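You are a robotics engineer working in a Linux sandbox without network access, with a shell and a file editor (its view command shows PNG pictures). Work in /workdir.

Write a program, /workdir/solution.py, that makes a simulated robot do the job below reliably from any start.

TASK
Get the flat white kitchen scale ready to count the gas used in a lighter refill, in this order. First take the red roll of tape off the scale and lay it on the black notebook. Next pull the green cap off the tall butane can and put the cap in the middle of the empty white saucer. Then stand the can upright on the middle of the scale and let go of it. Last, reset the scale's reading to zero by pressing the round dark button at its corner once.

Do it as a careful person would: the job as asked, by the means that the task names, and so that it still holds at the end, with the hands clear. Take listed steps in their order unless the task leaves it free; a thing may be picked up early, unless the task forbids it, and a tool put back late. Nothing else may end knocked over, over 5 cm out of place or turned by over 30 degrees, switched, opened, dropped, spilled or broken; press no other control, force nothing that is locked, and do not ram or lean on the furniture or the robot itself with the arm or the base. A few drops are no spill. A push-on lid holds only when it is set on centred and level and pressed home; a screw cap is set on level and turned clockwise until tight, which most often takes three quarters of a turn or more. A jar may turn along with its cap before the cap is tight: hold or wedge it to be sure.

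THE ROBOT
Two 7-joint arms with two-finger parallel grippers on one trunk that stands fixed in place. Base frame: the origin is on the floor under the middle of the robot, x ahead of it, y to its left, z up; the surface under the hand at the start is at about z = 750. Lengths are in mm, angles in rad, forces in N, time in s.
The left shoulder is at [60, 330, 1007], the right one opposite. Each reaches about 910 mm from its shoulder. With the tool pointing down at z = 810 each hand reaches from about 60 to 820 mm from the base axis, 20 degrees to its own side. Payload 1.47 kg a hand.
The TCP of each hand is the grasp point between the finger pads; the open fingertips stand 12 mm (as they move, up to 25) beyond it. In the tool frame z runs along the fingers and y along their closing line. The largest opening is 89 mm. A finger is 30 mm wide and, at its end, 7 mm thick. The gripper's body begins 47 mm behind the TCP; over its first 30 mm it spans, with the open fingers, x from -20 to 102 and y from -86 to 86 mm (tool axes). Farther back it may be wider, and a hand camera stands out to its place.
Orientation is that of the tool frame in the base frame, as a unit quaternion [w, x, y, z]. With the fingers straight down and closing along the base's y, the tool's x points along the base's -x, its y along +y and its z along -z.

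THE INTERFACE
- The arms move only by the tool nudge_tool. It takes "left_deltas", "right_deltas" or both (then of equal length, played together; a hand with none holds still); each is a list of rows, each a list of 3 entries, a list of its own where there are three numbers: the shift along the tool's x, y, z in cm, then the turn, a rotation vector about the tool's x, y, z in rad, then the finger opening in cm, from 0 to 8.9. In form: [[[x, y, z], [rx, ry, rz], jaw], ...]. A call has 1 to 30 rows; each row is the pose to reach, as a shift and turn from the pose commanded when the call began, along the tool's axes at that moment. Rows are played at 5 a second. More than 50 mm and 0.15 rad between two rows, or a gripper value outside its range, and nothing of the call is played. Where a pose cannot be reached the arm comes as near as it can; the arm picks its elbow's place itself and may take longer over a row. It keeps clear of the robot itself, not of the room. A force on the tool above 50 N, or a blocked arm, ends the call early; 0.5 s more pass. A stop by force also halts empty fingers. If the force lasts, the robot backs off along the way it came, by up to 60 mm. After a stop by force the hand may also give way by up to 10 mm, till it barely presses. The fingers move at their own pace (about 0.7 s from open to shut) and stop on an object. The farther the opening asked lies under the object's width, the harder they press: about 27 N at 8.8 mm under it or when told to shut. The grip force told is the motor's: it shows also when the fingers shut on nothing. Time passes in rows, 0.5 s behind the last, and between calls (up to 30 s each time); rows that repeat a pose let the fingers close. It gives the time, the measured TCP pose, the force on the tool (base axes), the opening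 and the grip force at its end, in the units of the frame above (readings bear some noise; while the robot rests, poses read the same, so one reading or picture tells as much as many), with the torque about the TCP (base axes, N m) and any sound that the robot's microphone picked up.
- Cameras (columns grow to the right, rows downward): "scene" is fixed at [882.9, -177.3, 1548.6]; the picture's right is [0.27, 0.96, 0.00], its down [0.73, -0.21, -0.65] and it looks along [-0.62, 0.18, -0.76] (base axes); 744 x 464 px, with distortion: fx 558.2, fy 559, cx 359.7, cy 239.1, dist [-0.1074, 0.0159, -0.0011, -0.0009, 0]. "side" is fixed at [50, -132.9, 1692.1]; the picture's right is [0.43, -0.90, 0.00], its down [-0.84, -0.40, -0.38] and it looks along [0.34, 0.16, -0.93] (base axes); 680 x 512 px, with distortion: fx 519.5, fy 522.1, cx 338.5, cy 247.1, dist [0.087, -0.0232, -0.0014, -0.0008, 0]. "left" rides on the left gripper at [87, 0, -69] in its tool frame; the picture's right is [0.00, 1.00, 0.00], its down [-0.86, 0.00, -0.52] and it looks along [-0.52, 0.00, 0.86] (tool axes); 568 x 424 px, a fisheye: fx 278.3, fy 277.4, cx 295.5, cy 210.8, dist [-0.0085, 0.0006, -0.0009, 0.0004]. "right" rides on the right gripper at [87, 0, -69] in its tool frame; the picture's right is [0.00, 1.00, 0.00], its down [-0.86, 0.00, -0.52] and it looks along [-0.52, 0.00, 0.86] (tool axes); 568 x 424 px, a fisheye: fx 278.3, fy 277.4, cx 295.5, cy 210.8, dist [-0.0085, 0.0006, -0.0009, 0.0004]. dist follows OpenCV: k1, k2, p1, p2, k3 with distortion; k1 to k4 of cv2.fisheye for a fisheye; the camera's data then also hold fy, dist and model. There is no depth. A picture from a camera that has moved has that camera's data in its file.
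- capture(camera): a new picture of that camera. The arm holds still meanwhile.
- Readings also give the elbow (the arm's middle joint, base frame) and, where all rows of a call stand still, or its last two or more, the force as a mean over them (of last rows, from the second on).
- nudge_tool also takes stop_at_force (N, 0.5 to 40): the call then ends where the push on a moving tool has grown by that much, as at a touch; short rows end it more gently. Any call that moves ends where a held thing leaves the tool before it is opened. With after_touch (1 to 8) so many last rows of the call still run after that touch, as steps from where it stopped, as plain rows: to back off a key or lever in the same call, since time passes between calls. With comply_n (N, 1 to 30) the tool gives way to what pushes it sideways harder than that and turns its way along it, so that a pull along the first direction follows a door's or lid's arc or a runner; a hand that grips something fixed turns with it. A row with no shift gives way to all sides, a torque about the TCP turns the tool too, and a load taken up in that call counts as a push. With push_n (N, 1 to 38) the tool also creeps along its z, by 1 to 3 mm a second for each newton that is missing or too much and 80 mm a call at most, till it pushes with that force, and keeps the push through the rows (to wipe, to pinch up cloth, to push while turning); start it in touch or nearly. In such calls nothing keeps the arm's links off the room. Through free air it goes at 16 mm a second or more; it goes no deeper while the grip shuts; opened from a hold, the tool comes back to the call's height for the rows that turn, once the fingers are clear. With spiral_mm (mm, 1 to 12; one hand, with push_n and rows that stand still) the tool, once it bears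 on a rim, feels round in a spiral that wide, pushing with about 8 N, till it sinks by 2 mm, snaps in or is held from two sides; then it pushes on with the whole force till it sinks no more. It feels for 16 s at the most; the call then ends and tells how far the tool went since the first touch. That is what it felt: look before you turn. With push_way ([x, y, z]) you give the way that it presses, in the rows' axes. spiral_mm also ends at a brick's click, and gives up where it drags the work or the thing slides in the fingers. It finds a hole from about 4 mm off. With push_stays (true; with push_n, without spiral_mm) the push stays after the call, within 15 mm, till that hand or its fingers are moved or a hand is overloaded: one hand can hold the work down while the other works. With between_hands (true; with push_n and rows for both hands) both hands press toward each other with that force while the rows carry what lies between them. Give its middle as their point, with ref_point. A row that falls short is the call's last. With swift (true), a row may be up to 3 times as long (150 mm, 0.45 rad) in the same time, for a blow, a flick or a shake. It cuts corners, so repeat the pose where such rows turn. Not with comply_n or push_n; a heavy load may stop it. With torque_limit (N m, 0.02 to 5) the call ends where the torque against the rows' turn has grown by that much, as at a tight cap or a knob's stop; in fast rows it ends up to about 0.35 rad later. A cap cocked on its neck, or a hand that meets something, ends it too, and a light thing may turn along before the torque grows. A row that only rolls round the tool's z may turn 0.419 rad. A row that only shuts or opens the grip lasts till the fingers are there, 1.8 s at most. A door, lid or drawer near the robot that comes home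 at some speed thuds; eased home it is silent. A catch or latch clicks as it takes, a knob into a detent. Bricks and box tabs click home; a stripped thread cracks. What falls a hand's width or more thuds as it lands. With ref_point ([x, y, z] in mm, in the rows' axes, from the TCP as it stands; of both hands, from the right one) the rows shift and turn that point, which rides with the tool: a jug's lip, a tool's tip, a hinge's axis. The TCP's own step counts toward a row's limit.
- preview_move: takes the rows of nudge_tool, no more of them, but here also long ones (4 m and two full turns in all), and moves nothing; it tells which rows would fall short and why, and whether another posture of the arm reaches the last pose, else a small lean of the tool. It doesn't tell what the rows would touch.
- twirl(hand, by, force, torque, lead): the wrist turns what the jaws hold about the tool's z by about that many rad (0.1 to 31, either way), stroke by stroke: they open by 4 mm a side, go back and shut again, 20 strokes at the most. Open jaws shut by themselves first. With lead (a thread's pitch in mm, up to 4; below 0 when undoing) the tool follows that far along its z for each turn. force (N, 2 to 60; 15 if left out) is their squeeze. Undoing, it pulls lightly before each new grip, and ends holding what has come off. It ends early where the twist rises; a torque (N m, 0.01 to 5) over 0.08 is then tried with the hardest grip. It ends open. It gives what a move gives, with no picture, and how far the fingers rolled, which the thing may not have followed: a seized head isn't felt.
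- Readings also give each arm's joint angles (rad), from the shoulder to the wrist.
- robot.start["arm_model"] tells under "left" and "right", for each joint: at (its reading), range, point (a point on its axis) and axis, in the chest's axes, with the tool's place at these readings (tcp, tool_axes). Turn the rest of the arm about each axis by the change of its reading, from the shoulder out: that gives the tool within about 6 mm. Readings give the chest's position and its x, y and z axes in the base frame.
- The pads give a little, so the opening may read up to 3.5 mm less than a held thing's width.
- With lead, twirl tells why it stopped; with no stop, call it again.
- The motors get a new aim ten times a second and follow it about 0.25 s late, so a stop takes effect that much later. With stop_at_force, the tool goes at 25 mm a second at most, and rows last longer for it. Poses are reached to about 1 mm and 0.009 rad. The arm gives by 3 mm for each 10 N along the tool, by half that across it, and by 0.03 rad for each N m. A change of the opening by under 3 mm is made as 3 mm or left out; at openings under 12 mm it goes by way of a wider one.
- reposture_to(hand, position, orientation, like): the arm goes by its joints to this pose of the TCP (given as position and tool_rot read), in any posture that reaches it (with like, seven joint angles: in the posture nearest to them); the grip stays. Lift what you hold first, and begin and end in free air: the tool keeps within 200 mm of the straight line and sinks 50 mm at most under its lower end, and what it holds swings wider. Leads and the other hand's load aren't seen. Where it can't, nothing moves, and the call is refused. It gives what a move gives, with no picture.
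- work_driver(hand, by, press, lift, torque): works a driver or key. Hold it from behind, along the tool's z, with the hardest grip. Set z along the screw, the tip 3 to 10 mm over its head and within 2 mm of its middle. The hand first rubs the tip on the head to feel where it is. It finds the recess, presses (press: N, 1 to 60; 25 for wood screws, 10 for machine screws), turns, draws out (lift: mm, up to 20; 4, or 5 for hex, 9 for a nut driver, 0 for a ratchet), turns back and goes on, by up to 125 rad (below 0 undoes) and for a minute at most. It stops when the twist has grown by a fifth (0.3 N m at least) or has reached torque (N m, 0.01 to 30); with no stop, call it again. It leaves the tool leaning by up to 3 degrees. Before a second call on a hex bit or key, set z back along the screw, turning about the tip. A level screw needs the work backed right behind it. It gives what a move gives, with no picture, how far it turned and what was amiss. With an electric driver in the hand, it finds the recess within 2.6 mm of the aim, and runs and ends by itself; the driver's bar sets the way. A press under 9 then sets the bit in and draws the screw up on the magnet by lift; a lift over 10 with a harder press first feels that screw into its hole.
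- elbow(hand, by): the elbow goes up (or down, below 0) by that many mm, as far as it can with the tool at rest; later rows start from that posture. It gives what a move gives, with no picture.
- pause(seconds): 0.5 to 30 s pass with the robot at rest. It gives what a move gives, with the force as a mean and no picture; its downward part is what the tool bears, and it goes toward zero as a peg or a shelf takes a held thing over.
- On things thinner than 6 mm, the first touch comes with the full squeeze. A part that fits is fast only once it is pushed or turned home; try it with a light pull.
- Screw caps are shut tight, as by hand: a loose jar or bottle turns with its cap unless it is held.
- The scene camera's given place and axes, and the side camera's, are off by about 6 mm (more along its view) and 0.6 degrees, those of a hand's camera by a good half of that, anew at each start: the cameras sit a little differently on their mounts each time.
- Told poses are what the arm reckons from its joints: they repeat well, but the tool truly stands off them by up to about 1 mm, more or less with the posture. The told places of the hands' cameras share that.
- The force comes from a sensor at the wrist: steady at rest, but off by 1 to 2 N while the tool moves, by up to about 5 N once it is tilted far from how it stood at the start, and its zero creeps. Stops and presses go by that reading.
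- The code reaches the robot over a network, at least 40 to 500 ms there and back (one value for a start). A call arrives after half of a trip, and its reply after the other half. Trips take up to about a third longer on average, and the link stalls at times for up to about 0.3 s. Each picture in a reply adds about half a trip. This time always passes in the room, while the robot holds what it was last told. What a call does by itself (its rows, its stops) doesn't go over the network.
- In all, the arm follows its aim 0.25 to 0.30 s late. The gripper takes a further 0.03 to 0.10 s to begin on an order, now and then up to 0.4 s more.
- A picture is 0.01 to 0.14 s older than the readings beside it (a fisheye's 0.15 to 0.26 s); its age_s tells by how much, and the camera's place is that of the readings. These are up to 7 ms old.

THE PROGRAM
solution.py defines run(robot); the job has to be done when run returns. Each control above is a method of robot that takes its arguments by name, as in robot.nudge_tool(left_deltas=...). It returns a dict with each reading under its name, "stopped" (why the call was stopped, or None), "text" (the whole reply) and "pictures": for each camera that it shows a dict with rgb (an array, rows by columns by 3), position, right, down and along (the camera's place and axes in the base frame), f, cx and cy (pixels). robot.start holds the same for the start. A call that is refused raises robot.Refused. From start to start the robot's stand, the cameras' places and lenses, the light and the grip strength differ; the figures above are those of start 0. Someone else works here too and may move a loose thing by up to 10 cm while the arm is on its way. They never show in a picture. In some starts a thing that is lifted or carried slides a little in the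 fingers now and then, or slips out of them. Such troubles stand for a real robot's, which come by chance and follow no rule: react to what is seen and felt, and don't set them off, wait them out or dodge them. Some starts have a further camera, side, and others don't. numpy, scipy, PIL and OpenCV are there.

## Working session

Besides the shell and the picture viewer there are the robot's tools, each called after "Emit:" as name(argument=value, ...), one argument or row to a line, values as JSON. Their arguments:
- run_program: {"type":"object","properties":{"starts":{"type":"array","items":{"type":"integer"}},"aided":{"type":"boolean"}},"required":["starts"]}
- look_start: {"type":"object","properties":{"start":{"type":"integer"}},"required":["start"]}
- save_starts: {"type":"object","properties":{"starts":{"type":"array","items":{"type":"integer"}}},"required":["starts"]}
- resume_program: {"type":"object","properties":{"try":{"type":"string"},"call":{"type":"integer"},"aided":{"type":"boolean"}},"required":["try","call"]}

Start 0 reads:
time_s: 0.0
left_position: [417.9, 198.5, 1062.0]
left_tool_rot: [-0.001, -0.001, 1.0, 0.001]
left_contact_force: [0.0, 0.0, 0.0]
left_wrist_torque: [0.0, 0.0, 0.0]
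left_grip_width: 88.7
left_grip_force: 0.0
left_joint angles: [0.667, -0.344, -0.262, 2.1, -0.091, 1.377, -2.705]
left_elbow: [28.0, 372.1, 1300.1]
right_position: [363.7, -144.9, 1120.7]
right_tool_rot: [0.0, 0.0, 1.0, 0.0]
right_contact_force: [0.0, 0.0, 0.0]
right_wrist_torque: [0.0, 0.0, 0.0]
right_grip_width: 88.7
right_grip_force: 0.0
right_joint angles: [1.093, -0.44, -0.407, 1.984, -0.169, 1.567, -2.419]
right_elbow: [41.2, -411.8, 1292.8]
chest position: [0.0, -0.0, 1006.9]
chest axes: [[1.0, 0.0, 0.0], [0.0, 1.0, 0.0], [0.0, 0.0, 1.0]]
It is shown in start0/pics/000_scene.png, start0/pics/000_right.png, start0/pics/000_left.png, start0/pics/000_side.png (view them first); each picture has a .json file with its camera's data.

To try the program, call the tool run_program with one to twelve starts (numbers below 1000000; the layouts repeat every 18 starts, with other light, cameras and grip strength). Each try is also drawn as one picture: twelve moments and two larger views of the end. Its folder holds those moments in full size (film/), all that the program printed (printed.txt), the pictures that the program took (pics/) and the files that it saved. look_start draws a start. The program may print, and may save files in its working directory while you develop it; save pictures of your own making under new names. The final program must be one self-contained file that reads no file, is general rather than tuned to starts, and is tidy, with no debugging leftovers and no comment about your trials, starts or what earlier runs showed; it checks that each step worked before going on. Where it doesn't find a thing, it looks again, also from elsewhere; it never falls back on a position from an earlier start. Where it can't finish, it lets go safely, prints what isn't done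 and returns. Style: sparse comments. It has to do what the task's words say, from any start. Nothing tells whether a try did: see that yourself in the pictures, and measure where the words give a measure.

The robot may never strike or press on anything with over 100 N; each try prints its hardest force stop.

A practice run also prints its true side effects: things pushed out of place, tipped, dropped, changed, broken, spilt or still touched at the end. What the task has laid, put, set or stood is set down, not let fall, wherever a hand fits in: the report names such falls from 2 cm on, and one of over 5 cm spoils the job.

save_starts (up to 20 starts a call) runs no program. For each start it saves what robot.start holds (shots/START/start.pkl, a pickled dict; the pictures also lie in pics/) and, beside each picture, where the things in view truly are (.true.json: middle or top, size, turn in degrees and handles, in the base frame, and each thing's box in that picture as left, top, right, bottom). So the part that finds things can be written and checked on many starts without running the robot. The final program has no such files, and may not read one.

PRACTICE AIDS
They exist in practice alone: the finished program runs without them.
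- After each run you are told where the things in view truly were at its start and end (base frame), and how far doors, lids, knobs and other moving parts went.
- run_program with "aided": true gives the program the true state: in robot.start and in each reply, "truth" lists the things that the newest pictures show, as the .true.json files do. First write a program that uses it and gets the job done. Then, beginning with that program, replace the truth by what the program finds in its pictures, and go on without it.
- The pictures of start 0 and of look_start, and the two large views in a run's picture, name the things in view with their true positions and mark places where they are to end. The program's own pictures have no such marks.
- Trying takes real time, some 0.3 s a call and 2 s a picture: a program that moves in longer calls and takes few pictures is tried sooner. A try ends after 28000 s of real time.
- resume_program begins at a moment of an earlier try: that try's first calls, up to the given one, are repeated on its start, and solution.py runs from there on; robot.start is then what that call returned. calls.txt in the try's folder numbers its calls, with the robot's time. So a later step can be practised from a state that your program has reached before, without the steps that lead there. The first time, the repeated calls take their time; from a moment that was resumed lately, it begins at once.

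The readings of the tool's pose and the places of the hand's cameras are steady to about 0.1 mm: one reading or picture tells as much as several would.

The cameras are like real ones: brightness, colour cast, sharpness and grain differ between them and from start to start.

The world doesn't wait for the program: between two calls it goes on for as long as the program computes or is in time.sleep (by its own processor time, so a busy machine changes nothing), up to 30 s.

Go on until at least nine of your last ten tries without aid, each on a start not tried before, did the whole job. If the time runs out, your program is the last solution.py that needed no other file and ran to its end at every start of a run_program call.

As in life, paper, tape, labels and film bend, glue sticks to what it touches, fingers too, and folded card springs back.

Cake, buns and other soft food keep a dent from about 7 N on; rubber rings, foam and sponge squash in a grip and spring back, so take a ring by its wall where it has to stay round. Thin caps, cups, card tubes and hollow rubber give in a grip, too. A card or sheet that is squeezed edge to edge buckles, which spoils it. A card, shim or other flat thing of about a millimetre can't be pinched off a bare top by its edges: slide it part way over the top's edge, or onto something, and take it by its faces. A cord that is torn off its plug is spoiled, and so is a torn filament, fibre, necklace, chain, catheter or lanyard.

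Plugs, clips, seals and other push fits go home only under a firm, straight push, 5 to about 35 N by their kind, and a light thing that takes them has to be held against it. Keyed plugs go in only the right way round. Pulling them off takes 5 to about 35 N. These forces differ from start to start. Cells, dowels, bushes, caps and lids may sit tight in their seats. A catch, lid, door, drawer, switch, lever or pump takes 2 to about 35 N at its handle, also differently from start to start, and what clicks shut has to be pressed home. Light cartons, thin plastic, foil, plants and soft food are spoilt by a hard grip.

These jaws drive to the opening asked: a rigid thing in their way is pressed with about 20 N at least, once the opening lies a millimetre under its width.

```bash
cd /workdir; ls -laR . | head -50; cat start0/pics/*.json; python3 -V; nproc; free -g
```

```text
.:
total 16
drwxr-xr-x  4 agent agent 4096 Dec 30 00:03 .
drwxr-xr-x 22 root  root  4096 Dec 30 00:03 ..
drwxr-xr-x  2 agent agent 4096 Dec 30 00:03 pics
drwxr-xr-x  3 agent agent 4096 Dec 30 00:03 start0

./pics:
total 8
drwxr-xr-x 2 agent agent 4096 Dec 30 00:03 .
drwxr-xr-x 4 agent agent 4096 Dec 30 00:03 ..

./start0:
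total 12
drwxr-xr-x 3 agent agent 4096 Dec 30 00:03 .
drwxr-xr-x 4 agent agent 4096 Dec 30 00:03 ..
drwxr-xr-x 2 agent agent 4096 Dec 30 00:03 pics

./start0/pics:
total 1724
drwxr-xr-x 2 agent agent   4096 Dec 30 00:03 .
drwxr-xr-x 3 agent agent   4096 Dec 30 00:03 ..
-rw-r--r-- 1 agent agent    267 Jan  1  1970 000_left.json
-rw-r--r-- 1 agent agent 380665 Jan  1  1970 000_left.png
-rw-r--r-- 1 agent agent    268 Jan  1  1970 000_right.json
-rw-r--r-- 1 agent agent 367336 Jan  1  1970 000_right.png
-rw-r--r-- 1 agent agent    275 Jan  1  1970 000_scene.json
-rw-r--r-- 1 agent agent 527078 Jan  1  1970 000_scene.png
-rw-r--r-- 1 agent agent    275 Jan  1  1970 000_side.json
-rw-r--r-- 1 agent agent 460896 Jan  1  1970 000_side.png
{"position": [331.8, 197.8, 1131.9], "right": [-0.0023, 1.0, 0.0018], "down": [0.857, 0.001, 0.5153], "along": [0.5153, 0.0027, -0.857], "f": 278.3, "cx": 295.5, "cy": 210.8, "fy": 277.4, "dist": [-0.0085, 0.0006, -0.0009, 0.0004], "model": "fisheye", "age_s": 0.184}{"position": [276.7, -144.2, 1190.1], "right": [-0.0009, 1.0, -0.0005], "down": [0.8565, 0.001, 0.5162], "along": [0.5162, 0.0, -0.8565], "f": 278.3, "cx": 295.5, "cy": 210.8, "fy": 277.4, "dist": [-0.0085, 0.0006, -0.0009, 0.0004], "model": "fisheye", "age_s": 0.185}{"position": [882.9, -177.3, 1548.6], "right": [0.2725, 0.9622, 0.0], "down": [0.7349, -0.2081, -0.6455], "along": [-0.621, 0.1759, -0.7638], "f": 558.2, "cx": 359.7, "cy": 239.1, "fy": 559.0, "dist": [-0.1074, 0.0159, -0.0011, -0.0009, 0], "model": "radial", "age_s": 0.117}{"position": [50.0, -132.9, 1692.1], "right": [0.4287, -0.9035, 0.0], "down": [-0.8374, -0.3973, -0.3754], "along": [0.3392, 0.1609, -0.9269], "f": 519.5, "cx": 338.5, "cy": 247.1, "fy": 522.1, "dist": [0.087, -0.0232, -0.0014, -0.0008, 0], "model":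 "radial", "age_s": 0.112}Python 3.13.15
2
               total        used        free      shared  buff/cache   available
Mem:               3           0           3           0           0           3
Swap:              0           0           0
```

View /workdir/start0/pics/000_scene.png

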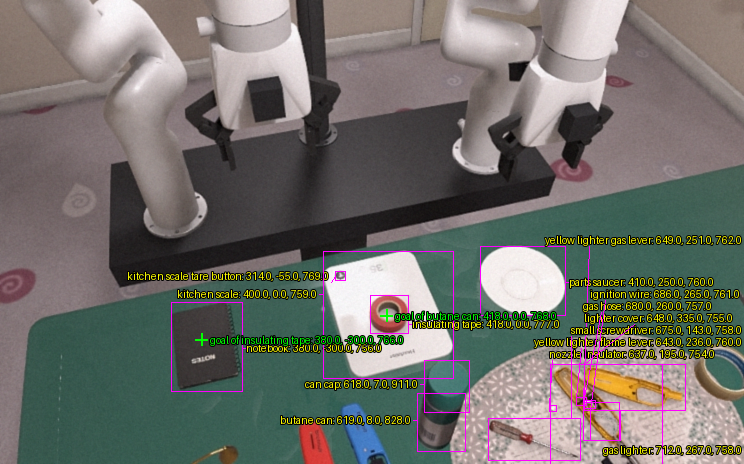

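View /workdir/start0/pics/000_side.png

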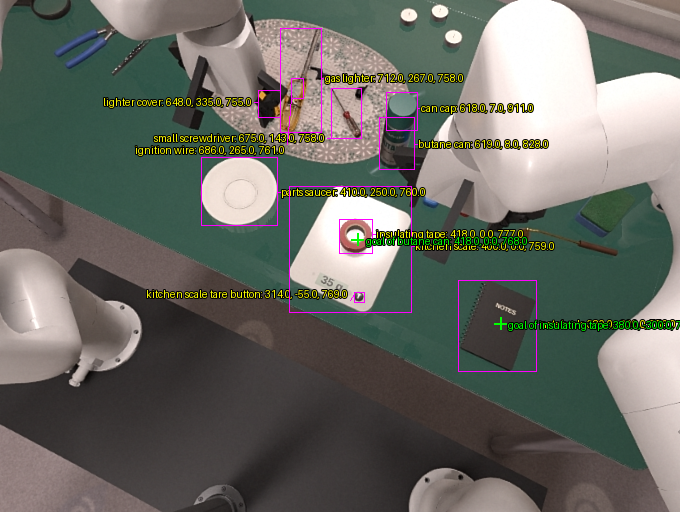

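View /workdir/start0/pics/000_left.png

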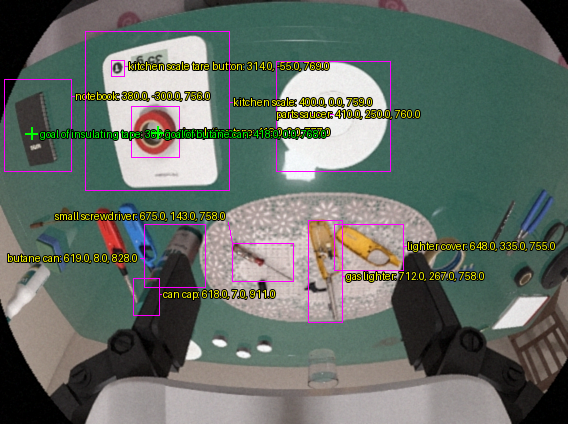

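View /workdir/start0/pics/000_right.png

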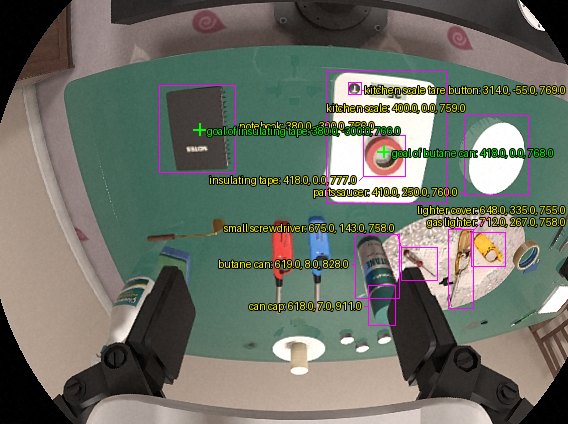

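Emit:
save_starts(
  starts=[0,1,2,3,4,5,6,7,8,9,10,11,12,13,14,15,16,17],
)

```text
shots/0: start.pkl, pics/000_scene.true.json, pics/000_right.true.json, pics/000_left.true.json, pics/000_side.true.json
shots/1: start.pkl, pics/000_scene.true.json, pics/000_right.true.json, pics/000_left.true.json, pics/000_side.true.json
shots/2: start.pkl, pics/000_scene.true.json, pics/000_right.true.json, pics/000_left.true.json, pics/000_side.true.json
shots/3: start.pkl, pics/000_scene.true.json, pics/000_right.true.json, pics/000_left.true.json, pics/000_side.true.json
shots/4: start.pkl, pics/000_scene.true.json, pics/000_right.true.json, pics/000_left.true.json, pics/000_side.true.json
shots/5: start.pkl, pics/000_scene.true.json, pics/000_right.true.json, pics/000_left.true.json, pics/000_side.true.json
shots/6: start.pkl, pics/000_scene.true.json, pics/000_right.true.json, pics/000_left.true.json, pics/000_side.true.json
shots/7: start.pkl, pics/000_scene.true.json, pics/000_right.true.json, pics/000_left.true.json, pics/000_side.true.json
shots/8: start.pkl, pics/000_scene.true.json, pics/000_right.true.json, pics/000_left.true.json, pics/000_side.true.json
shots/9: start.pkl, pics/000_scene.true.json, pics/000_right.true.json, pics/000_left.true.json, pics/000_side.true.json
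shots/10: start.pkl, pics/000_scene.true.json, pics/000_right.true.json, pics/000_left.true.json, pics/000_side.true.json
shots/11: start.pkl, pics/000_scene.true.json, pics/000_right.true.json, pics/000_left.true.json, pics/000_side.true.json
shots/12: start.pkl, pics/000_scene.true.json, pics/000_right.true.json, pics/000_left.true.json, pics/000_side.true.json
shots/13: start.pkl, pics/000_scene.true.json, pics/000_right.true.json, pics/000_left.true.json, pics/000_side.true.json
shots/14: start.pkl, pics/000_scene.true.json, pics/000_right.true.json, pics/000_left.true.json, pics/000_side.true.json
shots/15: start.pkl, pics/000_scene.true.json, pics/000_right.true.json, pics/000_left.true.json, pics/000_side.true.json
shots/16: start.pkl, pics/000_scene.true.json, pics/000_right.true.json, pics/000_left.true.json, pics/000_side.true.json
shots/17: start.pkl, pics/000_scene.true.json, pics/000_right.true.json, pics/000_left.true.json, pics/000_side.true.json
```

```bash
cd /workdir; ls shots/0 shots/0/pics; cat shots/0/pics/000_scene.true.json; echo; python3 -c "
import pickle
s=pickle.load(open('shots/0/start.pkl','rb'))
for k,v in s.items():
    if k=='pictures':
        for c,p in v.items(): print(c,{a:(b if a!='rgb' else b.shape) for a,b in p.items()})
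    else: print(k,repr(v))
"
```

```text
shots/0:
pics
start.pkl

shots/0/pics:
000_left.json
000_left.png
000_left.true.json
000_right.json
000_right.png
000_right.true.json
000_scene.json
000_scene.png
000_scene.true.json
000_side.json
000_side.png
000_side.true.json
{"time_s": 0.0, "things": [{"name": "insulating tape", "centre": [418.0, 0.0, 777.0], "size": [62.0, 62.0, 19.0], "yaw": -90.0, "tilt": 0, "foot_top_z": [768.0, 787.0], "box": [370, 295, 408, 333]}, {"name": "notebook", "centre": [380.0, -300.0, 756.0], "size": [100.0, 140.0, 13.0], "yaw": -90.0, "tilt": 0, "foot_top_z": [750.0, 763.0], "box": [171, 302, 242, 391]}, {"name": "butane can", "centre": [619.0, 8.0, 828.0], "size": [52.0, 52.0, 156.0], "yaw": -90.0, "tilt": 1, "foot_top_z": [750.0, 907.0], "box": [417, 393, 465, 451]}, {"name": "kitchen scale pan", "top": [418.0, 0.0, 768.0], "size": [146.0, 140.0], "yaw": -90.0}, {"name": "kitchen scale tare button", "centre": [314.0, -55.0, 769.0], "handles": [[314.0, -55.0, 771.0]], "moves": "slides", "axis": [0.0, 0.0, -1.0], "now": -0.0, "shut_open": [0.0, 2.0], "box": [335, 271, 345, 280]}, {"name": "parts saucer", "centre": [410.0, 250.0, 760.0], "size": [150.0, 148.0, 20.0], "yaw": -90.0, "tilt": 0, "foot_top_z": [750.0, 770.0], "box": [480, 246, 565, 315]}, {"name": "can cap", "centre": [618.0, 7.0, 911.0], "size": [54.0, 54.0, 39.0], "yaw": -90.0, "tilt": 1, "foot_top_z": [891.0, 931.0], "box": [424, 360, 469, 412]}, {"name": "kitchen scale", "centre": [400.0, 0.0, 759.0], "size": [170.0, 220.0, 18.0], "yaw": -90.0, "tilt": 0, "foot_top_z": [750.0, 768.0], "box": [323, 251, 453, 378]}, {"name": "nozzle insulator", "centre": [637.0, 195.0, 754.0], "size": [7.0, 6.0, 7.0], "yaw": -62.0, "tilt": 0, "foot_top_z": [751.0, 758.0], "box": [549, 405, 556, 411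]}, {"name": "yellow lighter flame lever", "centre": [643.0, 236.0, 760.0], "moves": "turns", "axis": [0.98, 0.2, 0.0], "pivot": [641.0, 244.0, 760.0], "now": 0.0, "shut_open": [-14.0, 14.0], "box": [576, 397, 586, 405]}, {"name": "yellow lighter gas lever", "centre": [649.0, 251.0, 762.0], "moves": "slides", "axis": [-0.98, -0.2, 0.0], "now": -0.0, "shut_open": [0.0, 4.0], "box": [583, 400, 595, 408]}, {"name": "small screwdriver", "centre": [675.0, 143.0, 758.0], "size": [134.0, 15.0, 18.0], "yaw": 51.0, "tilt": 30, "foot_top_z": [747.0, 770.0], "box": [488, 418, 580, 460]}, {"name": "gas lighter", "centre": [712.0, 267.0, 758.0], "size": [270.0, 44.0, 15.0], "yaw": 12.0, "tilt": 0, "foot_top_z": [751.0, 766.0], "box": [550, 364, 662, 490]}, {"name": "lighter cover", "centre": [648.0, 335.0, 755.0], "size": [157.0, 44.0, 9.0], "yaw": 58.0, "tilt": 180, "foot_top_z": [751.0, 760.0], "box": [584, 364, 685, 410]}, {"name": "gas hose", "centre": [680.0, 260.0, 757.0], "corners": [[715.0, 264.0, 760.0], [715.0, 264.0, 760.0], [643.0, 244.0, 760.0], [643.0, 244.0, 760.0]], "top_z": 761.0, "box": [583, 402, 619, 440]}, {"name": "ignition wire", "centre": [686.0, 265.0, 761.0], "corners": [[716.0, 262.0, 762.0], [694.0, 276.0, 761.0], [661.0, 246.0, 761.0], [661.0, 246.0, 761.0]], "top_z": 763.0, "box": [590, 410, 620, 440]}]}
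stopped None
text 'time_s: 0.0\nleft_position: [417.9, 198.5, 1062.0]\nleft_tool_rot: [-0.001, -0.001, 1.0, 0.001]\nleft_contact_force: [0.0, 0.0, 0.0]\nleft_wrist_torque: [0.0, 0.0, 0.0]\nleft_grip_width: 88.7\nleft_grip_force: 0.0\nleft_joint angles: [0.667, -0.344, -0.262, 2.1, -0.091, 1.377, -2.705]\nleft_elbow: [28.0, 372.1, 1300.1]\nright_position: [363.7, -144.9, 1120.7]\nright_tool_rot: [0.0, 0.0, 1.0, 0.0]\nright_contact_force: [0.0, 0.0, 0.0]\nright_wrist_torque: [0.0, 0.0, 0.0]\nright_grip_width: 88.7\nright_grip_force: 0.0\nright_joint angles: [1.093, -0.44, -0.407, 1.984, -0.169, 1.567, -2.419]\nright_elbow: [41.2, -411.8, 1292.8]\nchest position: [0.0, -0.0, 1006.9]\nchest axes: [[1.0, 0.0, 0.0], [0.0, 1.0, 0.0], [0.0, 0.0, 1.0]]'
time_s 0.0
left_position [417.9, 198.5, 1062.0]
left_tool_rot [-0.001, -0.001, 1.0, 0.001]
left_contact_force [0.0, 0.0, 0.0]
left_wrist_torque [0.0, 0.0, 0.0]
left_grip_width 88.7
left_grip_force 0.0
left_joint angles [0.667, -0.344, -0.262, 2.1, -0.091, 1.377, -2.705]
left_elbow [28.0, 372.1, 1300.1]
right_position [363.7, -144.9, 1120.7]
right_tool_rot [0.0, 0.0, 1.0, 0.0]
right_contact_force [0.0, 0.0, 0.0]
right_wrist_torque [0.0, 0.0, 0.0]
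right_grip_width 88.7
right_grip_force 0.0
right_joint angles [1.093, -0.44, -0.407, 1.984, -0.169, 1.567, -2.419]
right_elbow [41.2, -411.8, 1292.8]
chest position [0.0, -0.0, 1006.9]
chest axes [[1.0, 0.0, 0.0], [0.0, 1.0, 0.0], [0.0, 0.0, 1.0]]
scene {'position': array([ 882.9, -177.3, 1548.6]), 'right': array([0.2725, 0.9622, 0.    ]), 'down': array([ 0.7349, -0.2081, -0.6455]), 'along': array([-0.621 ,  0.1759, -0.7638]), 'f': 558.2, 'cx': 359.7, 'cy': 239.1, 'fy': 559.0, 'dist': array([-0.1074,  0.0159, -0.0011, -0.0009,  0.    ]), 'model': 'radial', 'age_s': 0.117, 'rgb': (464, 744, 3)}
right {'position': array([ 276.7, -144.2, 1190.1]), 'right': array([-9.e-04,  1.e+00, -5.e-04]), 'down': array([0.8565, 0.001 , 0.5162]), 'along': array([ 0.5162,  0.    , -0.8565]), 'f': 278.3, 'cx': 295.5, 'cy': 210.8, 'fy': 277.4, 'dist': array([-0.0085,  0.0006, -0.0009,  0.0004]), 'model': 'fisheye', 'age_s': 0.185, 'rgb': (424, 568, 3)}
left {'position': array([ 331.8,  197.8, 1131.9]), 'right': array([-0.0023,  1.    ,  0.0018]), 'down': array([0.857 , 0.001 , 0.5153]), 'along': array([ 0.5153,  0.0027, -0.857 ]), 'f': 278.3, 'cx': 295.5, 'cy': 210.8, 'fy': 277.4, 'dist': array([-0.0085,  0.0006, -0.0009,  0.0004]), 'model': 'fisheye', 'age_s': 0.184, 'rgb': (424, 568, 3)}
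side {'position': array([  50. , -132.9, 1692.1]), 'right': array([ 0.4287, -0.9035,  0.    ]), 'down': array([-0.8374, -0.3973, -0.3754]), 'along': array([ 0.3392,  0.1609, -0.9269]), 'f': 519.5, 'cx': 338.5, 'cy': 247.1, 'fy': 522.1, 'dist': array([ 0.087 , -0.0232, -0.0014, -0.0008,  0.    ]), 'model': 'radial', 'age_s': 0.112, 'rgb': (512, 680, 3)}
arm_model {'left': {'at': [0.66619, -0.34313, -0.2625, 2.09946, -0.08988, 1.37759, -2.70456], 'range': [[-3.05433, 3.05433], [-2.02458, 2.05949], [-3.05433, 3.05433], [-0.05236, 3.15905], [-3.05433, 3.05433], [-1.65806, 3.10669], [-3.05433, 3.05433]], 'point': [[60.0, 330.0, 0.0], [60.0, 330.0, 0.0], [-17.5, 390.9, 275.9], [28.5, 372.1, 293.0], [349.6, 230.3, 302.1], [349.6, 230.3, 302.1], [418.3, 198.4, 204.9]], 'axis': [[0.0, 0.0, -1.0], [0.6179, 0.7862, 0.0], [0.2645, -0.2079, -0.9417], [0.4046, 0.9103, -0.0873], [-0.8893, 0.4139, 0.1944], [0.4221, 0.9065, 0.0008], [0.0019, -0.0018, 1.0]], 'slides': [False, False, False, False, False, False, False], 'tcp': [418.0, 198.6, 55.1], 'tool_axes': [[-1.0, -0.0012, 0.0019], [-0.0012, 1.0, 0.0018], [-0.0019, 0.0018, -1.0]]}, 'right': {'at': [1.0924, -0.44052, -0.40614, 1.98374, -0.1693, 1.56731, -2.4192], 'range': [[-3.05433, 3.05433], [-2.02458, 2.05949], [-3.05433, 3.05433], [-0.05236, 3.15905], [-3.05433, 3.05433], [-1.65806, 3.10669], [-3.05433, 3.05433]], 'point': [[60.0, -330.0, 0.0], [60.0, -330.0, 0.0], [2.5, -440.9, 265.0], [41.0, -411.7, 285.6], [306.9, -194.9, 360.5], [306.9, -194.9, 360.5], [363.8, -144.7, 263.5]], 'axis': [[0.0, 0.0, 1.0], [-0.8878, 0.4603, 0.0], [-0.1963, -0.3785, 0.9045], [-0.6511, 0.7401, 0.1685], [0.7503, 0.661, -0.0043], [-0.6611, 0.7503, -0.0001], [-0.0005, -0.0005, -1.0]], 'slides': [False, False, False, False, False, False, False], 'tcp': [363.8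, -144.8, 113.7], 'tool_axes': [[-1.0, 0.0001, 0.0005], [0.0001, 1.0, -0.0005], [-0.0005, -0.0005, -1.0]]}}
```

```bash
cd /workdir; cat > tab.py <<'E'
import json,glob,pickle,sys,os
names=['insulating tape','notebook','butane can','can cap','kitchen scale','kitchen scale pan','kitchen scale tare button','parts saucer']
def truth(s):
    T={}
    for f in glob.glob(f'shots/{s}/pics/*.true.json'):
        for t in json.load(open(f))['things']: T.setdefault(t['name'],t)
    return T
if __name__=='__main__':
  for s in sorted(int(x) for x in os.listdir('shots')):
    T=truth(s); st=pickle.load(open(f'shots/{s}/start.pkl','rb'))
    print('==',s,st['left_position'],st['right_position'],st['chest position'],list(st['pictures']),st['pictures']['scene']['position'], st['left_tool_rot'])
    for n in names:
        t=T.get(n)
        if t: print('   ',n,t.get('centre',t.get('top')),t.get('size'),t.get('yaw'),t.get('tilt'),t.get('foot_top_z'))
        else: print('   ',n,None)
    print('    other',[k for k in T if k not in names])
E
python3 tab.py
```

```text
== 0 [417.9, 198.5, 1062.0] [363.7, -144.9, 1120.7] [0.0, -0.0, 1006.9] ['scene', 'right', 'left', 'side'] [ 882.9 -177.3 1548.6] [-0.001, -0.001, 1.0, 0.001]
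    insulating tape [418.0, 0.0, 777.0] [62.0, 62.0, 19.0] -90.0 0 [768.0, 787.0]
    notebook [380.0, -300.0, 756.0] [100.0, 140.0, 13.0] -90.0 0 [750.0, 763.0]
    butane can [619.0, 8.0, 828.0] [52.0, 52.0, 156.0] -90.0 1 [750.0, 907.0]
    can cap [618.0, 7.0, 911.0] [54.0, 54.0, 39.0] -90.0 1 [891.0, 931.0]
    kitchen scale [400.0, 0.0, 759.0] [170.0, 220.0, 18.0] -90.0 0 [750.0, 768.0]
    kitchen scale pan [418.0, 0.0, 768.0] [146.0, 140.0] -90.0 None None
    kitchen scale tare button [314.0, -55.0, 769.0] None None None None
    parts saucer [410.0, 250.0, 760.0] [150.0, 148.0, 20.0] -90.0 0 [750.0, 770.0]
    other ['nozzle insulator', 'yellow lighter flame lever', 'yellow lighter gas lever', 'small screwdriver', 'gas lighter', 'lighter cover', 'gas hose', 'ignition wire']
== 1 [388.2, 252.0, 1093.2] [442.5, -134.6, 1053.3] [0.1, 0.0, 1007.0] ['scene', 'right', 'left', 'side'] [ 739.7  353.4 1578.7] [0.0, 0.0, 1.0, 0.0]
    insulating tape [418.0, 100.0, 777.0] [62.0, 62.0, 19.0] -90.0 0 [768.0, 787.0]
    notebook [380.0, -200.0, 756.0] [100.0, 140.0, 13.0] -90.0 0 [750.0, 763.0]
    butane can [619.0, 108.0, 828.0] [52.0, 52.0, 156.0] -90.0 1 [750.0, 907.0]
    can cap [618.0, 107.0, 911.0] [54.0, 54.0, 39.0] -90.0 1 [891.0, 931.0]
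    kitchen scale [400.0, 100.0, 759.0] [170.0, 220.0, 18.0] -90.0 0 [750.0, 768.0]
    kitchen scale pan [418.0, 100.0, 768.0] [146.0, 140.0] -90.0 None None
    kitchen scale tare button [314.0, 45.0, 769.0] None None None None
    parts saucer [410.0, 350.0, 760.0] [150.0, 148.0, 20.0] -90.0 0 [750.0, 770.0]
    other ['lighter cover', 'candle snuffer', 'gas lighter', 'lighter trigger', 'lighter collar']
== 2 [361.5, 151.6, 1107.4] [372.5, -119.9, 1144.7] [-0.0, 0.0, 1007.0] ['scene', 'right', 'left', 'side'] [ 584.4  472.4 1568.4] [0.0, -0.001, 1.0, 0.001]
    insulating tape [418.0, 50.0, 777.0] [62.0, 62.0, 19.0] -90.0 0 [768.0, 787.0]
    notebook [380.0, -250.0, 756.0] [100.0, 140.0, 13.0] -90.0 0 [750.0, 763.0]
    butane can [619.0, 58.0, 828.0] [52.0, 52.0, 156.0] -90.0 1 [750.0, 907.0]
    can cap [618.0, 57.0, 911.0] [54.0, 54.0, 39.0] -90.0 1 [891.0, 931.0]
    kitchen scale [400.0, 50.0, 759.0] [170.0, 220.0, 18.0] -90.0 0 [750.0, 768.0]
    kitchen scale pan [418.0, 50.0, 768.0] [146.0, 140.0] -90.0 None None
    kitchen scale tare button [314.0, -5.0, 769.0] None None None None
    parts saucer [410.0, 300.0, 760.0] [150.0, 148.0, 20.0] -90.0 0 [750.0, 770.0]
    other []
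== 3 [364.8, 141.4, 1082.4] [359.0, -157.7, 1136.4] [-0.1, -0.1, 1006.8] ['scene', 'right', 'left', 'side'] [ 675.1  335.8 1597.2] [0.0, 0.0, 1.0, 0.0]
    insulating tape [418.0, 0.0, 777.0] [62.0, 62.0, 19.0] -90.0 0 [768.0, 787.0]
    notebook [380.0, -300.0, 756.0] [100.0, 140.0, 13.0] -90.0 0 [750.0, 763.0]
    butane can [619.0, 8.0, 828.0] [52.0, 52.0, 156.0] -90.0 1 [750.0, 907.0]
    can cap [618.0, 7.0, 911.0] [54.0, 54.0, 39.0] -90.0 1 [891.0, 931.0]
    kitchen scale [400.0, 0.0, 759.0] [170.0, 220.0, 18.0] -90.0 0 [750.0, 768.0]
    kitchen scale pan [418.0, 0.0, 768.0] [146.0, 140.0] -90.0 None None
    kitchen scale tare button [314.0, -55.0, 769.0] None None None None
    parts saucer [410.0, 250.0, 760.0] [150.0, 148.0, 20.0] -90.0 0 [750.0, 770.0]
    other ['small screwdriver', 'yellow lighter flame lever']
== 4 [374.2, 273.1, 1144.1] [372.9, -118.5, 1086.8] [-0.1, 0.1, 1006.9] ['scene', 'right', 'left', 'side'] [ 882.3  -74.  1555.7] [0.0, -0.001, 1.0, 0.0]
    insulating tape [418.0, 100.0, 777.0] [62.0, 62.0, 19.0] -90.0 0 [768.0, 787.0]
    notebook [380.0, -200.0, 756.0] [100.0, 140.0, 13.0] -90.0 0 [750.0, 763.0]
    butane can [619.0, 108.0, 828.0] [52.0, 52.0, 156.0] -90.0 1 [750.0, 907.0]
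    can cap [618.0, 107.0, 911.0] [54.0, 54.0, 39.0] -90.0 1 [891.0, 931.0]
    kitchen scale [400.0, 100.0, 759.0] [170.0, 220.0, 18.0] -90.0 0 [750.0, 768.0]
    kitchen scale pan [418.0, 100.0, 768.0] [146.0, 140.0] -90.0 None None
    kitchen scale tare button [314.0, 45.0, 769.0] None None None None
    parts saucer [410.0, 350.0, 760.0] [150.0, 148.0, 20.0] -90.0 0 [750.0, 770.0]
    other ['lighter cover', 'candle snuffer', 'gas lighter', 'lighter trigger']
== 5 [422.1, 190.0, 1041.8] [358.0, -158.6, 1086.8] [-0.2, -0.1, 1007.0] ['scene', 'right', 'left', 'side'] [ 912.2 -488.8 1810.9] [0.0, 0.0, 1.0, 0.0]
    insulating tape [418.0, 50.0, 777.0] [62.0, 62.0, 19.0] -90.0 0 [768.0, 787.0]
    notebook [380.0, -250.0, 756.0] [100.0, 140.0, 13.0] -90.0 0 [750.0, 763.0]
    butane can [619.0, 58.0, 828.0] [52.0, 52.0, 156.0] -90.0 1 [750.0, 907.0]
    can cap [618.0, 57.0, 911.0] [54.0, 54.0, 39.0] -90.0 1 [891.0, 931.0]
    kitchen scale [400.0, 50.0, 759.0] [170.0, 220.0, 18.0] -90.0 0 [750.0, 768.0]
    kitchen scale pan [418.0, 50.0, 768.0] [146.0, 140.0] -90.0 None None
    kitchen scale tare button [314.0, -5.0, 769.0] None None None None
    parts saucer [410.0, 300.0, 760.0] [150.0, 148.0, 20.0] -90.0 0 [750.0, 770.0]
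    other ['nozzle insulator', 'small screwdriver', 'yellow lighter flame lever', 'yellow lighter gas lever', 'gas lighter', 'gas hose', 'ignition wire', 'lighter cover']
== 6 [438.2, 149.0, 1041.9] [408.3, -217.3, 1057.3] [0.1, -0.1, 1006.9] ['scene', 'right', 'left', 'side'] [ 325.2  682.2 1312.7] [0.0, 0.0, 1.0, 0.001]
    insulating tape [418.0, 0.0, 777.0] [62.0, 62.0, 19.0] -90.0 0 [768.0, 787.0]
    notebook [380.0, -300.0, 756.0] [100.0, 140.0, 13.0] -90.0 0 [750.0, 763.0]
    butane can [619.0, 8.0, 828.0] [52.0, 52.0, 156.0] -90.0 1 [750.0, 907.0]
    can cap [618.0, 7.0, 911.0] [54.0, 54.0, 39.0] -90.0 1 [891.0, 931.0]
    kitchen scale [400.0, 0.0, 759.0] [170.0, 220.0, 18.0] -90.0 0 [750.0, 768.0]
    kitchen scale pan [418.0, 0.0, 768.0] [146.0, 140.0] -90.0 None None
    kitchen scale tare button [314.0, -55.0, 769.0] None None None None
    parts saucer [410.0, 250.0, 760.0] [150.0, 148.0, 20.0] -90.0 0 [750.0, 770.0]
    other ['nozzle insulator', 'small screwdriver', 'yellow lighter flame lever', 'yellow lighter gas lever', 'lighter cover', 'yellow lighter igniter button', 'gas lighter']
== 7 [371.9, 275.6, 1085.6] [388.1, -51.4, 1133.5] [0.0, 0.1, 1007.0] ['scene', 'right', 'left', 'side'] [ 754.8 -234.9 1593. ] [-0.001, -0.002, 1.0, -0.002]
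    insulating tape [418.0, 100.0, 777.0] [62.0, 62.0, 19.0] -90.0 0 [768.0, 787.0]
    notebook [380.0, -200.0, 756.0] [100.0, 140.0, 13.0] -90.0 0 [750.0, 763.0]
    butane can [619.0, 108.0, 828.0] [52.0, 52.0, 156.0] -90.0 1 [750.0, 907.0]
    can cap [618.0, 107.0, 911.0] [54.0, 54.0, 39.0] -90.0 1 [891.0, 931.0]
    kitchen scale [400.0, 100.0, 759.0] [170.0, 220.0, 18.0] -90.0 0 [750.0, 768.0]
    kitchen scale pan [418.0, 100.0, 768.0] [146.0, 140.0] -90.0 None None
    kitchen scale tare button [314.0, 45.0, 769.0] None None None None
    parts saucer [410.0, 350.0, 760.0] [150.0, 148.0, 20.0] -90.0 0 [750.0, 770.0]
    other ['yellow lighter flame lever', 'yellow lighter gas lever', 'small screwdriver', 'lighter cover']
== 8 [411.2, 213.2, 1079.2] [369.7, -128.6, 1100.1] [-0.2, 0.1, 1007.1] ['scene', 'right', 'left', 'side'] [ 767.6  456.9 1448.4] [0.001, 0.0, 1.0, 0.0]
    insulating tape [418.0, 50.0, 777.0] [62.0, 62.0, 19.0] -90.0 0 [768.0, 787.0]
    notebook [380.0, -250.0, 756.0] [100.0, 140.0, 13.0] -90.0 0 [750.0, 763.0]
    butane can [619.0, 58.0, 828.0] [52.0, 52.0, 156.0] -90.0 1 [750.0, 907.0]
    can cap [618.0, 57.0, 911.0] [54.0, 54.0, 39.0] -90.0 1 [891.0, 931.0]
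    kitchen scale [400.0, 50.0, 759.0] [170.0, 220.0, 18.0] -90.0 0 [750.0, 768.0]
    kitchen scale pan [418.0, 50.0, 768.0] [146.0, 140.0] -90.0 None None
    kitchen scale tare button [314.0, -5.0, 769.0] None None None None
    parts saucer [410.0, 300.0, 760.0] [150.0, 148.0, 20.0] -90.0 0 [750.0, 770.0]
    other ['yellow lighter flame lever', 'small screwdriver', 'yellow lighter gas lever', 'lighter cover', 'gas lighter', 'gas hose']
== 9 [421.4, 190.7, 1063.5] [437.9, -150.1, 1056.0] [0.0, -0.0, 1006.9] ['scene', 'right', 'left', 'side'] [ 820.4  319.  1495.7] [0.0, 0.0, 1.0, 0.0]
    insulating tape [418.0, 0.0, 777.0] [62.0, 62.0, 19.0] -90.0 0 [768.0, 787.0]
    notebook [380.0, -300.0, 756.0] [100.0, 140.0, 13.0] -90.0 0 [750.0, 763.0]
    butane can [619.0, 8.0, 828.0] [52.0, 52.0, 156.0] -90.0 1 [750.0, 907.0]
    can cap [618.0, 7.0, 911.0] [54.0, 54.0, 39.0] -90.0 1 [891.0, 931.0]
    kitchen scale [400.0, 0.0, 759.0] [170.0, 220.0, 18.0] -90.0 0 [750.0, 768.0]
    kitchen scale pan [418.0, 0.0, 768.0] [146.0, 140.0] -90.0 None None
    kitchen scale tare button [314.0, -55.0, 769.0] None None None None
    parts saucer [410.0, 250.0, 760.0] [150.0, 148.0, 20.0] -90.0 0 [750.0, 770.0]
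    other ['lighter cover', 'gas lighter', 'lighter trigger', 'small screwdriver', 'lighter collar']
== 10 [407.9, 316.3, 1139.7] [441.7, -139.1, 1066.2] [0.1, 0.1, 1007.0] ['scene', 'right', 'left', 'side'] [ 955.9  867.5 1515.5] [0.0, 0.0, 1.0, 0.0]
    insulating tape [418.0, 100.0, 777.0] [62.0, 62.0, 19.0] -90.0 0 [768.0, 787.0]
    notebook [380.0, -200.0, 756.0] [100.0, 140.0, 13.0] -90.0 0 [750.0, 763.0]
    butane can [619.0, 108.0, 828.0] [52.0, 52.0, 156.0] -90.0 1 [750.0, 907.0]
    can cap [618.0, 107.0, 911.0] [54.0, 54.0, 39.0] -90.0 1 [891.0, 931.0]
    kitchen scale [400.0, 100.0, 759.0] [170.0, 220.0, 18.0] -90.0 0 [750.0, 768.0]
    kitchen scale pan [418.0, 100.0, 768.0] [146.0, 140.0] -90.0 None None
    kitchen scale tare button [314.0, 45.0, 769.0] None None None None
    parts saucer [410.0, 350.0, 760.0] [150.0, 148.0, 20.0] -90.0 0 [750.0, 770.0]
    other ['lighter cover', 'candle snuffer', 'gas lighter', 'lighter trigger', 'lighter collar']
== 11 [390.1, 249.8, 1107.8] [449.8, -106.1, 1046.4] [-0.1, 0.2, 1006.9] ['scene', 'right', 'left', 'side'] [ 832.7 -390.9 1449. ] [0.003, 0.0, 1.0, -0.001]
    insulating tape [418.0, 50.0, 777.0] [62.0, 62.0, 19.0] -90.0 0 [768.0, 787.0]
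    notebook [380.0, -250.0, 756.0] [100.0, 140.0, 13.0] -90.0 0 [750.0, 763.0]
    butane can [619.0, 58.0, 828.0] [52.0, 52.0, 156.0] -90.0 1 [750.0, 907.0]
    can cap [618.0, 57.0, 911.0] [54.0, 54.0, 39.0] -90.0 1 [891.0, 931.0]
    kitchen scale [400.0, 50.0, 759.0] [170.0, 220.0, 18.0] -90.0 0 [750.0, 768.0]
    kitchen scale pan [418.0, 50.0, 768.0] [146.0, 140.0] -90.0 None None
    kitchen scale tare button [314.0, -5.0, 769.0] None None None None
    parts saucer [410.0, 300.0, 760.0] [150.0, 148.0, 20.0] -90.0 0 [750.0, 770.0]
    other ['lighter cover', 'gas lighter', 'lighter trigger', 'lighter collar']
== 12 [464.6, 342.7, 1043.6] [467.7, -149.1, 1045.2] [0.1, -0.1, 1007.1] ['scene', 'right', 'left', 'side'] [ 227.6 1060.5 1491. ] [0.0, 0.0, 1.0, 0.0]
    insulating tape [418.0, 100.0, 777.0] [62.0, 62.0, 19.0] -90.0 0 [768.0, 787.0]
    notebook [380.0, -200.0, 756.0] [100.0, 140.0, 13.0] -90.0 0 [750.0, 763.0]
    butane can [619.0, 108.0, 828.0] [52.0, 52.0, 156.0] -90.0 1 [750.0, 907.0]
    can cap [618.0, 107.0, 911.0] [54.0, 54.0, 39.0] -90.0 1 [891.0, 931.0]
    kitchen scale None
    kitchen scale pan [418.0, 100.0, 768.0] [146.0, 140.0] -90.0 None None
    kitchen scale tare button [314.0, 45.0, 769.0] None None None None
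    parts saucer [410.0, 350.0, 760.0] [150.0, 148.0, 20.0] -90.0 0 [750.0, 770.0]
    other ['lighter cover', 'candle snuffer', 'nozzle insulator', 'gas lighter', 'lighter trigger', 'ignition wire']
== 13 [392.5, 244.9, 1043.1] [370.0, -128.7, 1137.3] [-0.1, 0.1, 1007.1] ['scene', 'right', 'left', 'side'] [ 954.9 -321.1 1383.9] [0.001, -0.001, 1.0, 0.0]
    insulating tape [418.0, 50.0, 777.0] [62.0, 62.0, 19.0] -90.0 0 [768.0, 787.0]
    notebook [380.0, -250.0, 756.0] [100.0, 140.0, 13.0] -90.0 0 [750.0, 763.0]
    butane can [619.0, 58.0, 828.0] [52.0, 52.0, 156.0] -90.0 1 [750.0, 907.0]
    can cap [618.0, 57.0, 911.0] [54.0, 54.0, 39.0] -90.0 1 [891.0, 931.0]
    kitchen scale [400.0, 50.0, 759.0] [170.0, 220.0, 18.0] -90.0 0 [750.0, 768.0]
    kitchen scale pan [418.0, 50.0, 768.0] [146.0, 140.0] -90.0 None None
    kitchen scale tare button [314.0, -5.0, 769.0] None None None None
    parts saucer [410.0, 300.0, 760.0] [150.0, 148.0, 20.0] -90.0 0 [750.0, 770.0]
    other ['nozzle insulator', 'yellow lighter flame lever', 'yellow lighter gas lever', 'small screwdriver', 'yellow lighter igniter button', 'lighter cover', 'gas lighter', 'gas hose']
== 14 [384.2, 258.6, 1136.3] [373.7, -117.3, 1070.4] [0.2, 0.0, 1007.0] ['scene', 'right', 'left', 'side'] [ 862.2  472.8 1420.5] [0.0, 0.0, 1.0, 0.0]
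    insulating tape [418.0, 100.0, 777.0] [62.0, 62.0, 19.0] -90.0 0 [768.0, 787.0]
    notebook [380.0, -200.0, 756.0] [100.0, 140.0, 13.0] -90.0 0 [750.0, 763.0]
    butane can [619.0, 108.0, 828.0] [52.0, 52.0, 156.0] -90.0 1 [750.0, 907.0]
    can cap [618.0, 107.0, 911.0] [54.0, 54.0, 39.0] -90.0 1 [891.0, 931.0]
    kitchen scale [400.0, 100.0, 759.0] [170.0, 220.0, 18.0] -90.0 0 [750.0, 768.0]
    kitchen scale pan [418.0, 100.0, 768.0] [146.0, 140.0] -90.0 None None
    kitchen scale tare button [314.0, 45.0, 769.0] None None None None
    parts saucer [410.0, 350.0, 760.0] [150.0, 148.0, 20.0] -90.0 0 [750.0, 770.0]
    other ['lighter cover', 'candle snuffer', 'gas lighter', 'lighter trigger']
== 15 [392.5, 245.4, 1117.6] [376.8, -106.5, 1094.8] [0.0, -0.0, 1007.0] ['scene', 'right', 'left', 'side'] [ 666.6  427.3 1542.5] [0.001, -0.001, 1.0, -0.001]
    insulating tape [418.0, 50.0, 777.0] [62.0, 62.0, 19.0] -90.0 0 [768.0, 787.0]
    notebook [380.0, -250.0, 756.0] [100.0, 140.0, 13.0] -90.0 0 [750.0, 763.0]
    butane can [619.0, 58.0, 828.0] [52.0, 52.0, 156.0] -90.0 1 [750.0, 907.0]
    can cap [618.0, 57.0, 911.0] [54.0, 54.0, 39.0] -90.0 1 [891.0, 931.0]
    kitchen scale [400.0, 50.0, 759.0] [170.0, 220.0, 18.0] -90.0 0 [750.0, 768.0]
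    kitchen scale pan [418.0, 50.0, 768.0] [146.0, 140.0] -90.0 None None
    kitchen scale tare button [314.0, -5.0, 769.0] None None None None
    parts saucer [410.0, 300.0, 760.0] [150.0, 148.0, 20.0] -90.0 0 [750.0, 770.0]
    other ['lighter cover', 'gas lighter', 'lighter trigger', 'yellow lighter gas lever']
== 16 [334.1, 204.2, 1143.4] [375.6, -110.6, 1135.5] [-0.1, 0.1, 1007.2] ['scene', 'right', 'left', 'side'] [ 790.9 1253.9 1769.6] [0.0, 0.001, 1.0, -0.001]
    insulating tape [418.0, 50.0, 777.0] [62.0, 62.0, 19.0] -90.0 0 [768.0, 787.0]
    notebook [380.0, -250.0, 756.0] [100.0, 140.0, 13.0] -90.0 0 [750.0, 763.0]
    butane can [619.0, 58.0, 828.0] [52.0, 52.0, 156.0] -90.0 1 [750.0, 907.0]
    can cap [618.0, 57.0, 911.0] [54.0, 54.0, 39.0] -90.0 1 [891.0, 931.0]
    kitchen scale [400.0, 50.0, 759.0] [170.0, 220.0, 18.0] -90.0 0 [750.0, 768.0]
    kitchen scale pan [418.0, 50.0, 768.0] [146.0, 140.0] -90.0 None None
    kitchen scale tare button [314.0, -5.0, 769.0] None None None None
    parts saucer [410.0, 300.0, 760.0] [150.0, 148.0, 20.0] -90.0 0 [750.0, 770.0]
    other ['lighter cover']
== 17 [402.5, 228.4, 1094.2] [378.0, -101.6, 1072.7] [-0.0, -0.4, 1007.0] ['scene', 'right', 'left', 'side'] [ 659.  -432.2 1534.9] [0.001, 0.001, 1.0, 0.001]
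    insulating tape [418.0, 50.0, 777.0] [62.0, 62.0, 19.0] -90.0 0 [768.0, 787.0]
    notebook [380.0, -250.0, 756.0] [100.0, 140.0, 13.0] -90.0 0 [750.0, 763.0]
    butane can [619.0, 58.0, 828.0] [52.0, 52.0, 156.0] -90.0 1 [750.0, 907.0]
    can cap [618.0, 57.0, 911.0] [54.0, 54.0, 39.0] -90.0 1 [891.0, 931.0]
    kitchen scale [400.0, 50.0, 759.0] [170.0, 220.0, 18.0] -90.0 0 [750.0, 768.0]
    kitchen scale pan [418.0, 50.0, 768.0] [146.0, 140.0] -90.0 None None
    kitchen scale tare button [314.0, -5.0, 769.0] None None None None
    parts saucer [410.0, 300.0, 760.0] [150.0, 148.0, 20.0] -90.0 0 [750.0, 770.0]
    other ['lighter cover', 'gas lighter', 'lighter trigger', 'yellow lighter gas lever', 'small screwdriver']
```

```bash
cd /workdir; mkdir -p v; cat > mont.py <<'E'
import sys,pickle,numpy as np,cv2
from PIL import Image
cam=sys.argv[1]; ss=[int(x) for x in sys.argv[3:]]
ims=[]
for s in ss:
    st=pickle.load(open(f'shots/{s}/start.pkl','rb'))
    im=cv2.resize(st['pictures'][cam]['rgb'],(660,440)).copy()
    cv2.putText(im,str(s),(5,25),0,0.9,(255,255,0),2)
    ims.append(im)
while len(ims)%3: ims.append(ims[0]*0)
Image.fromarray(np.vstack([np.hstack(ims[i:i+3]) for i in range(0,len(ims),3)])).save(sys.argv[2])
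E
python3 mont.py scene v/a.png 0 1 2 3 4 5 6 7 8; python3 mont.py scene v/b.png 9 10 11 12 13 14 15 16 17
```

```text
(no output)
```

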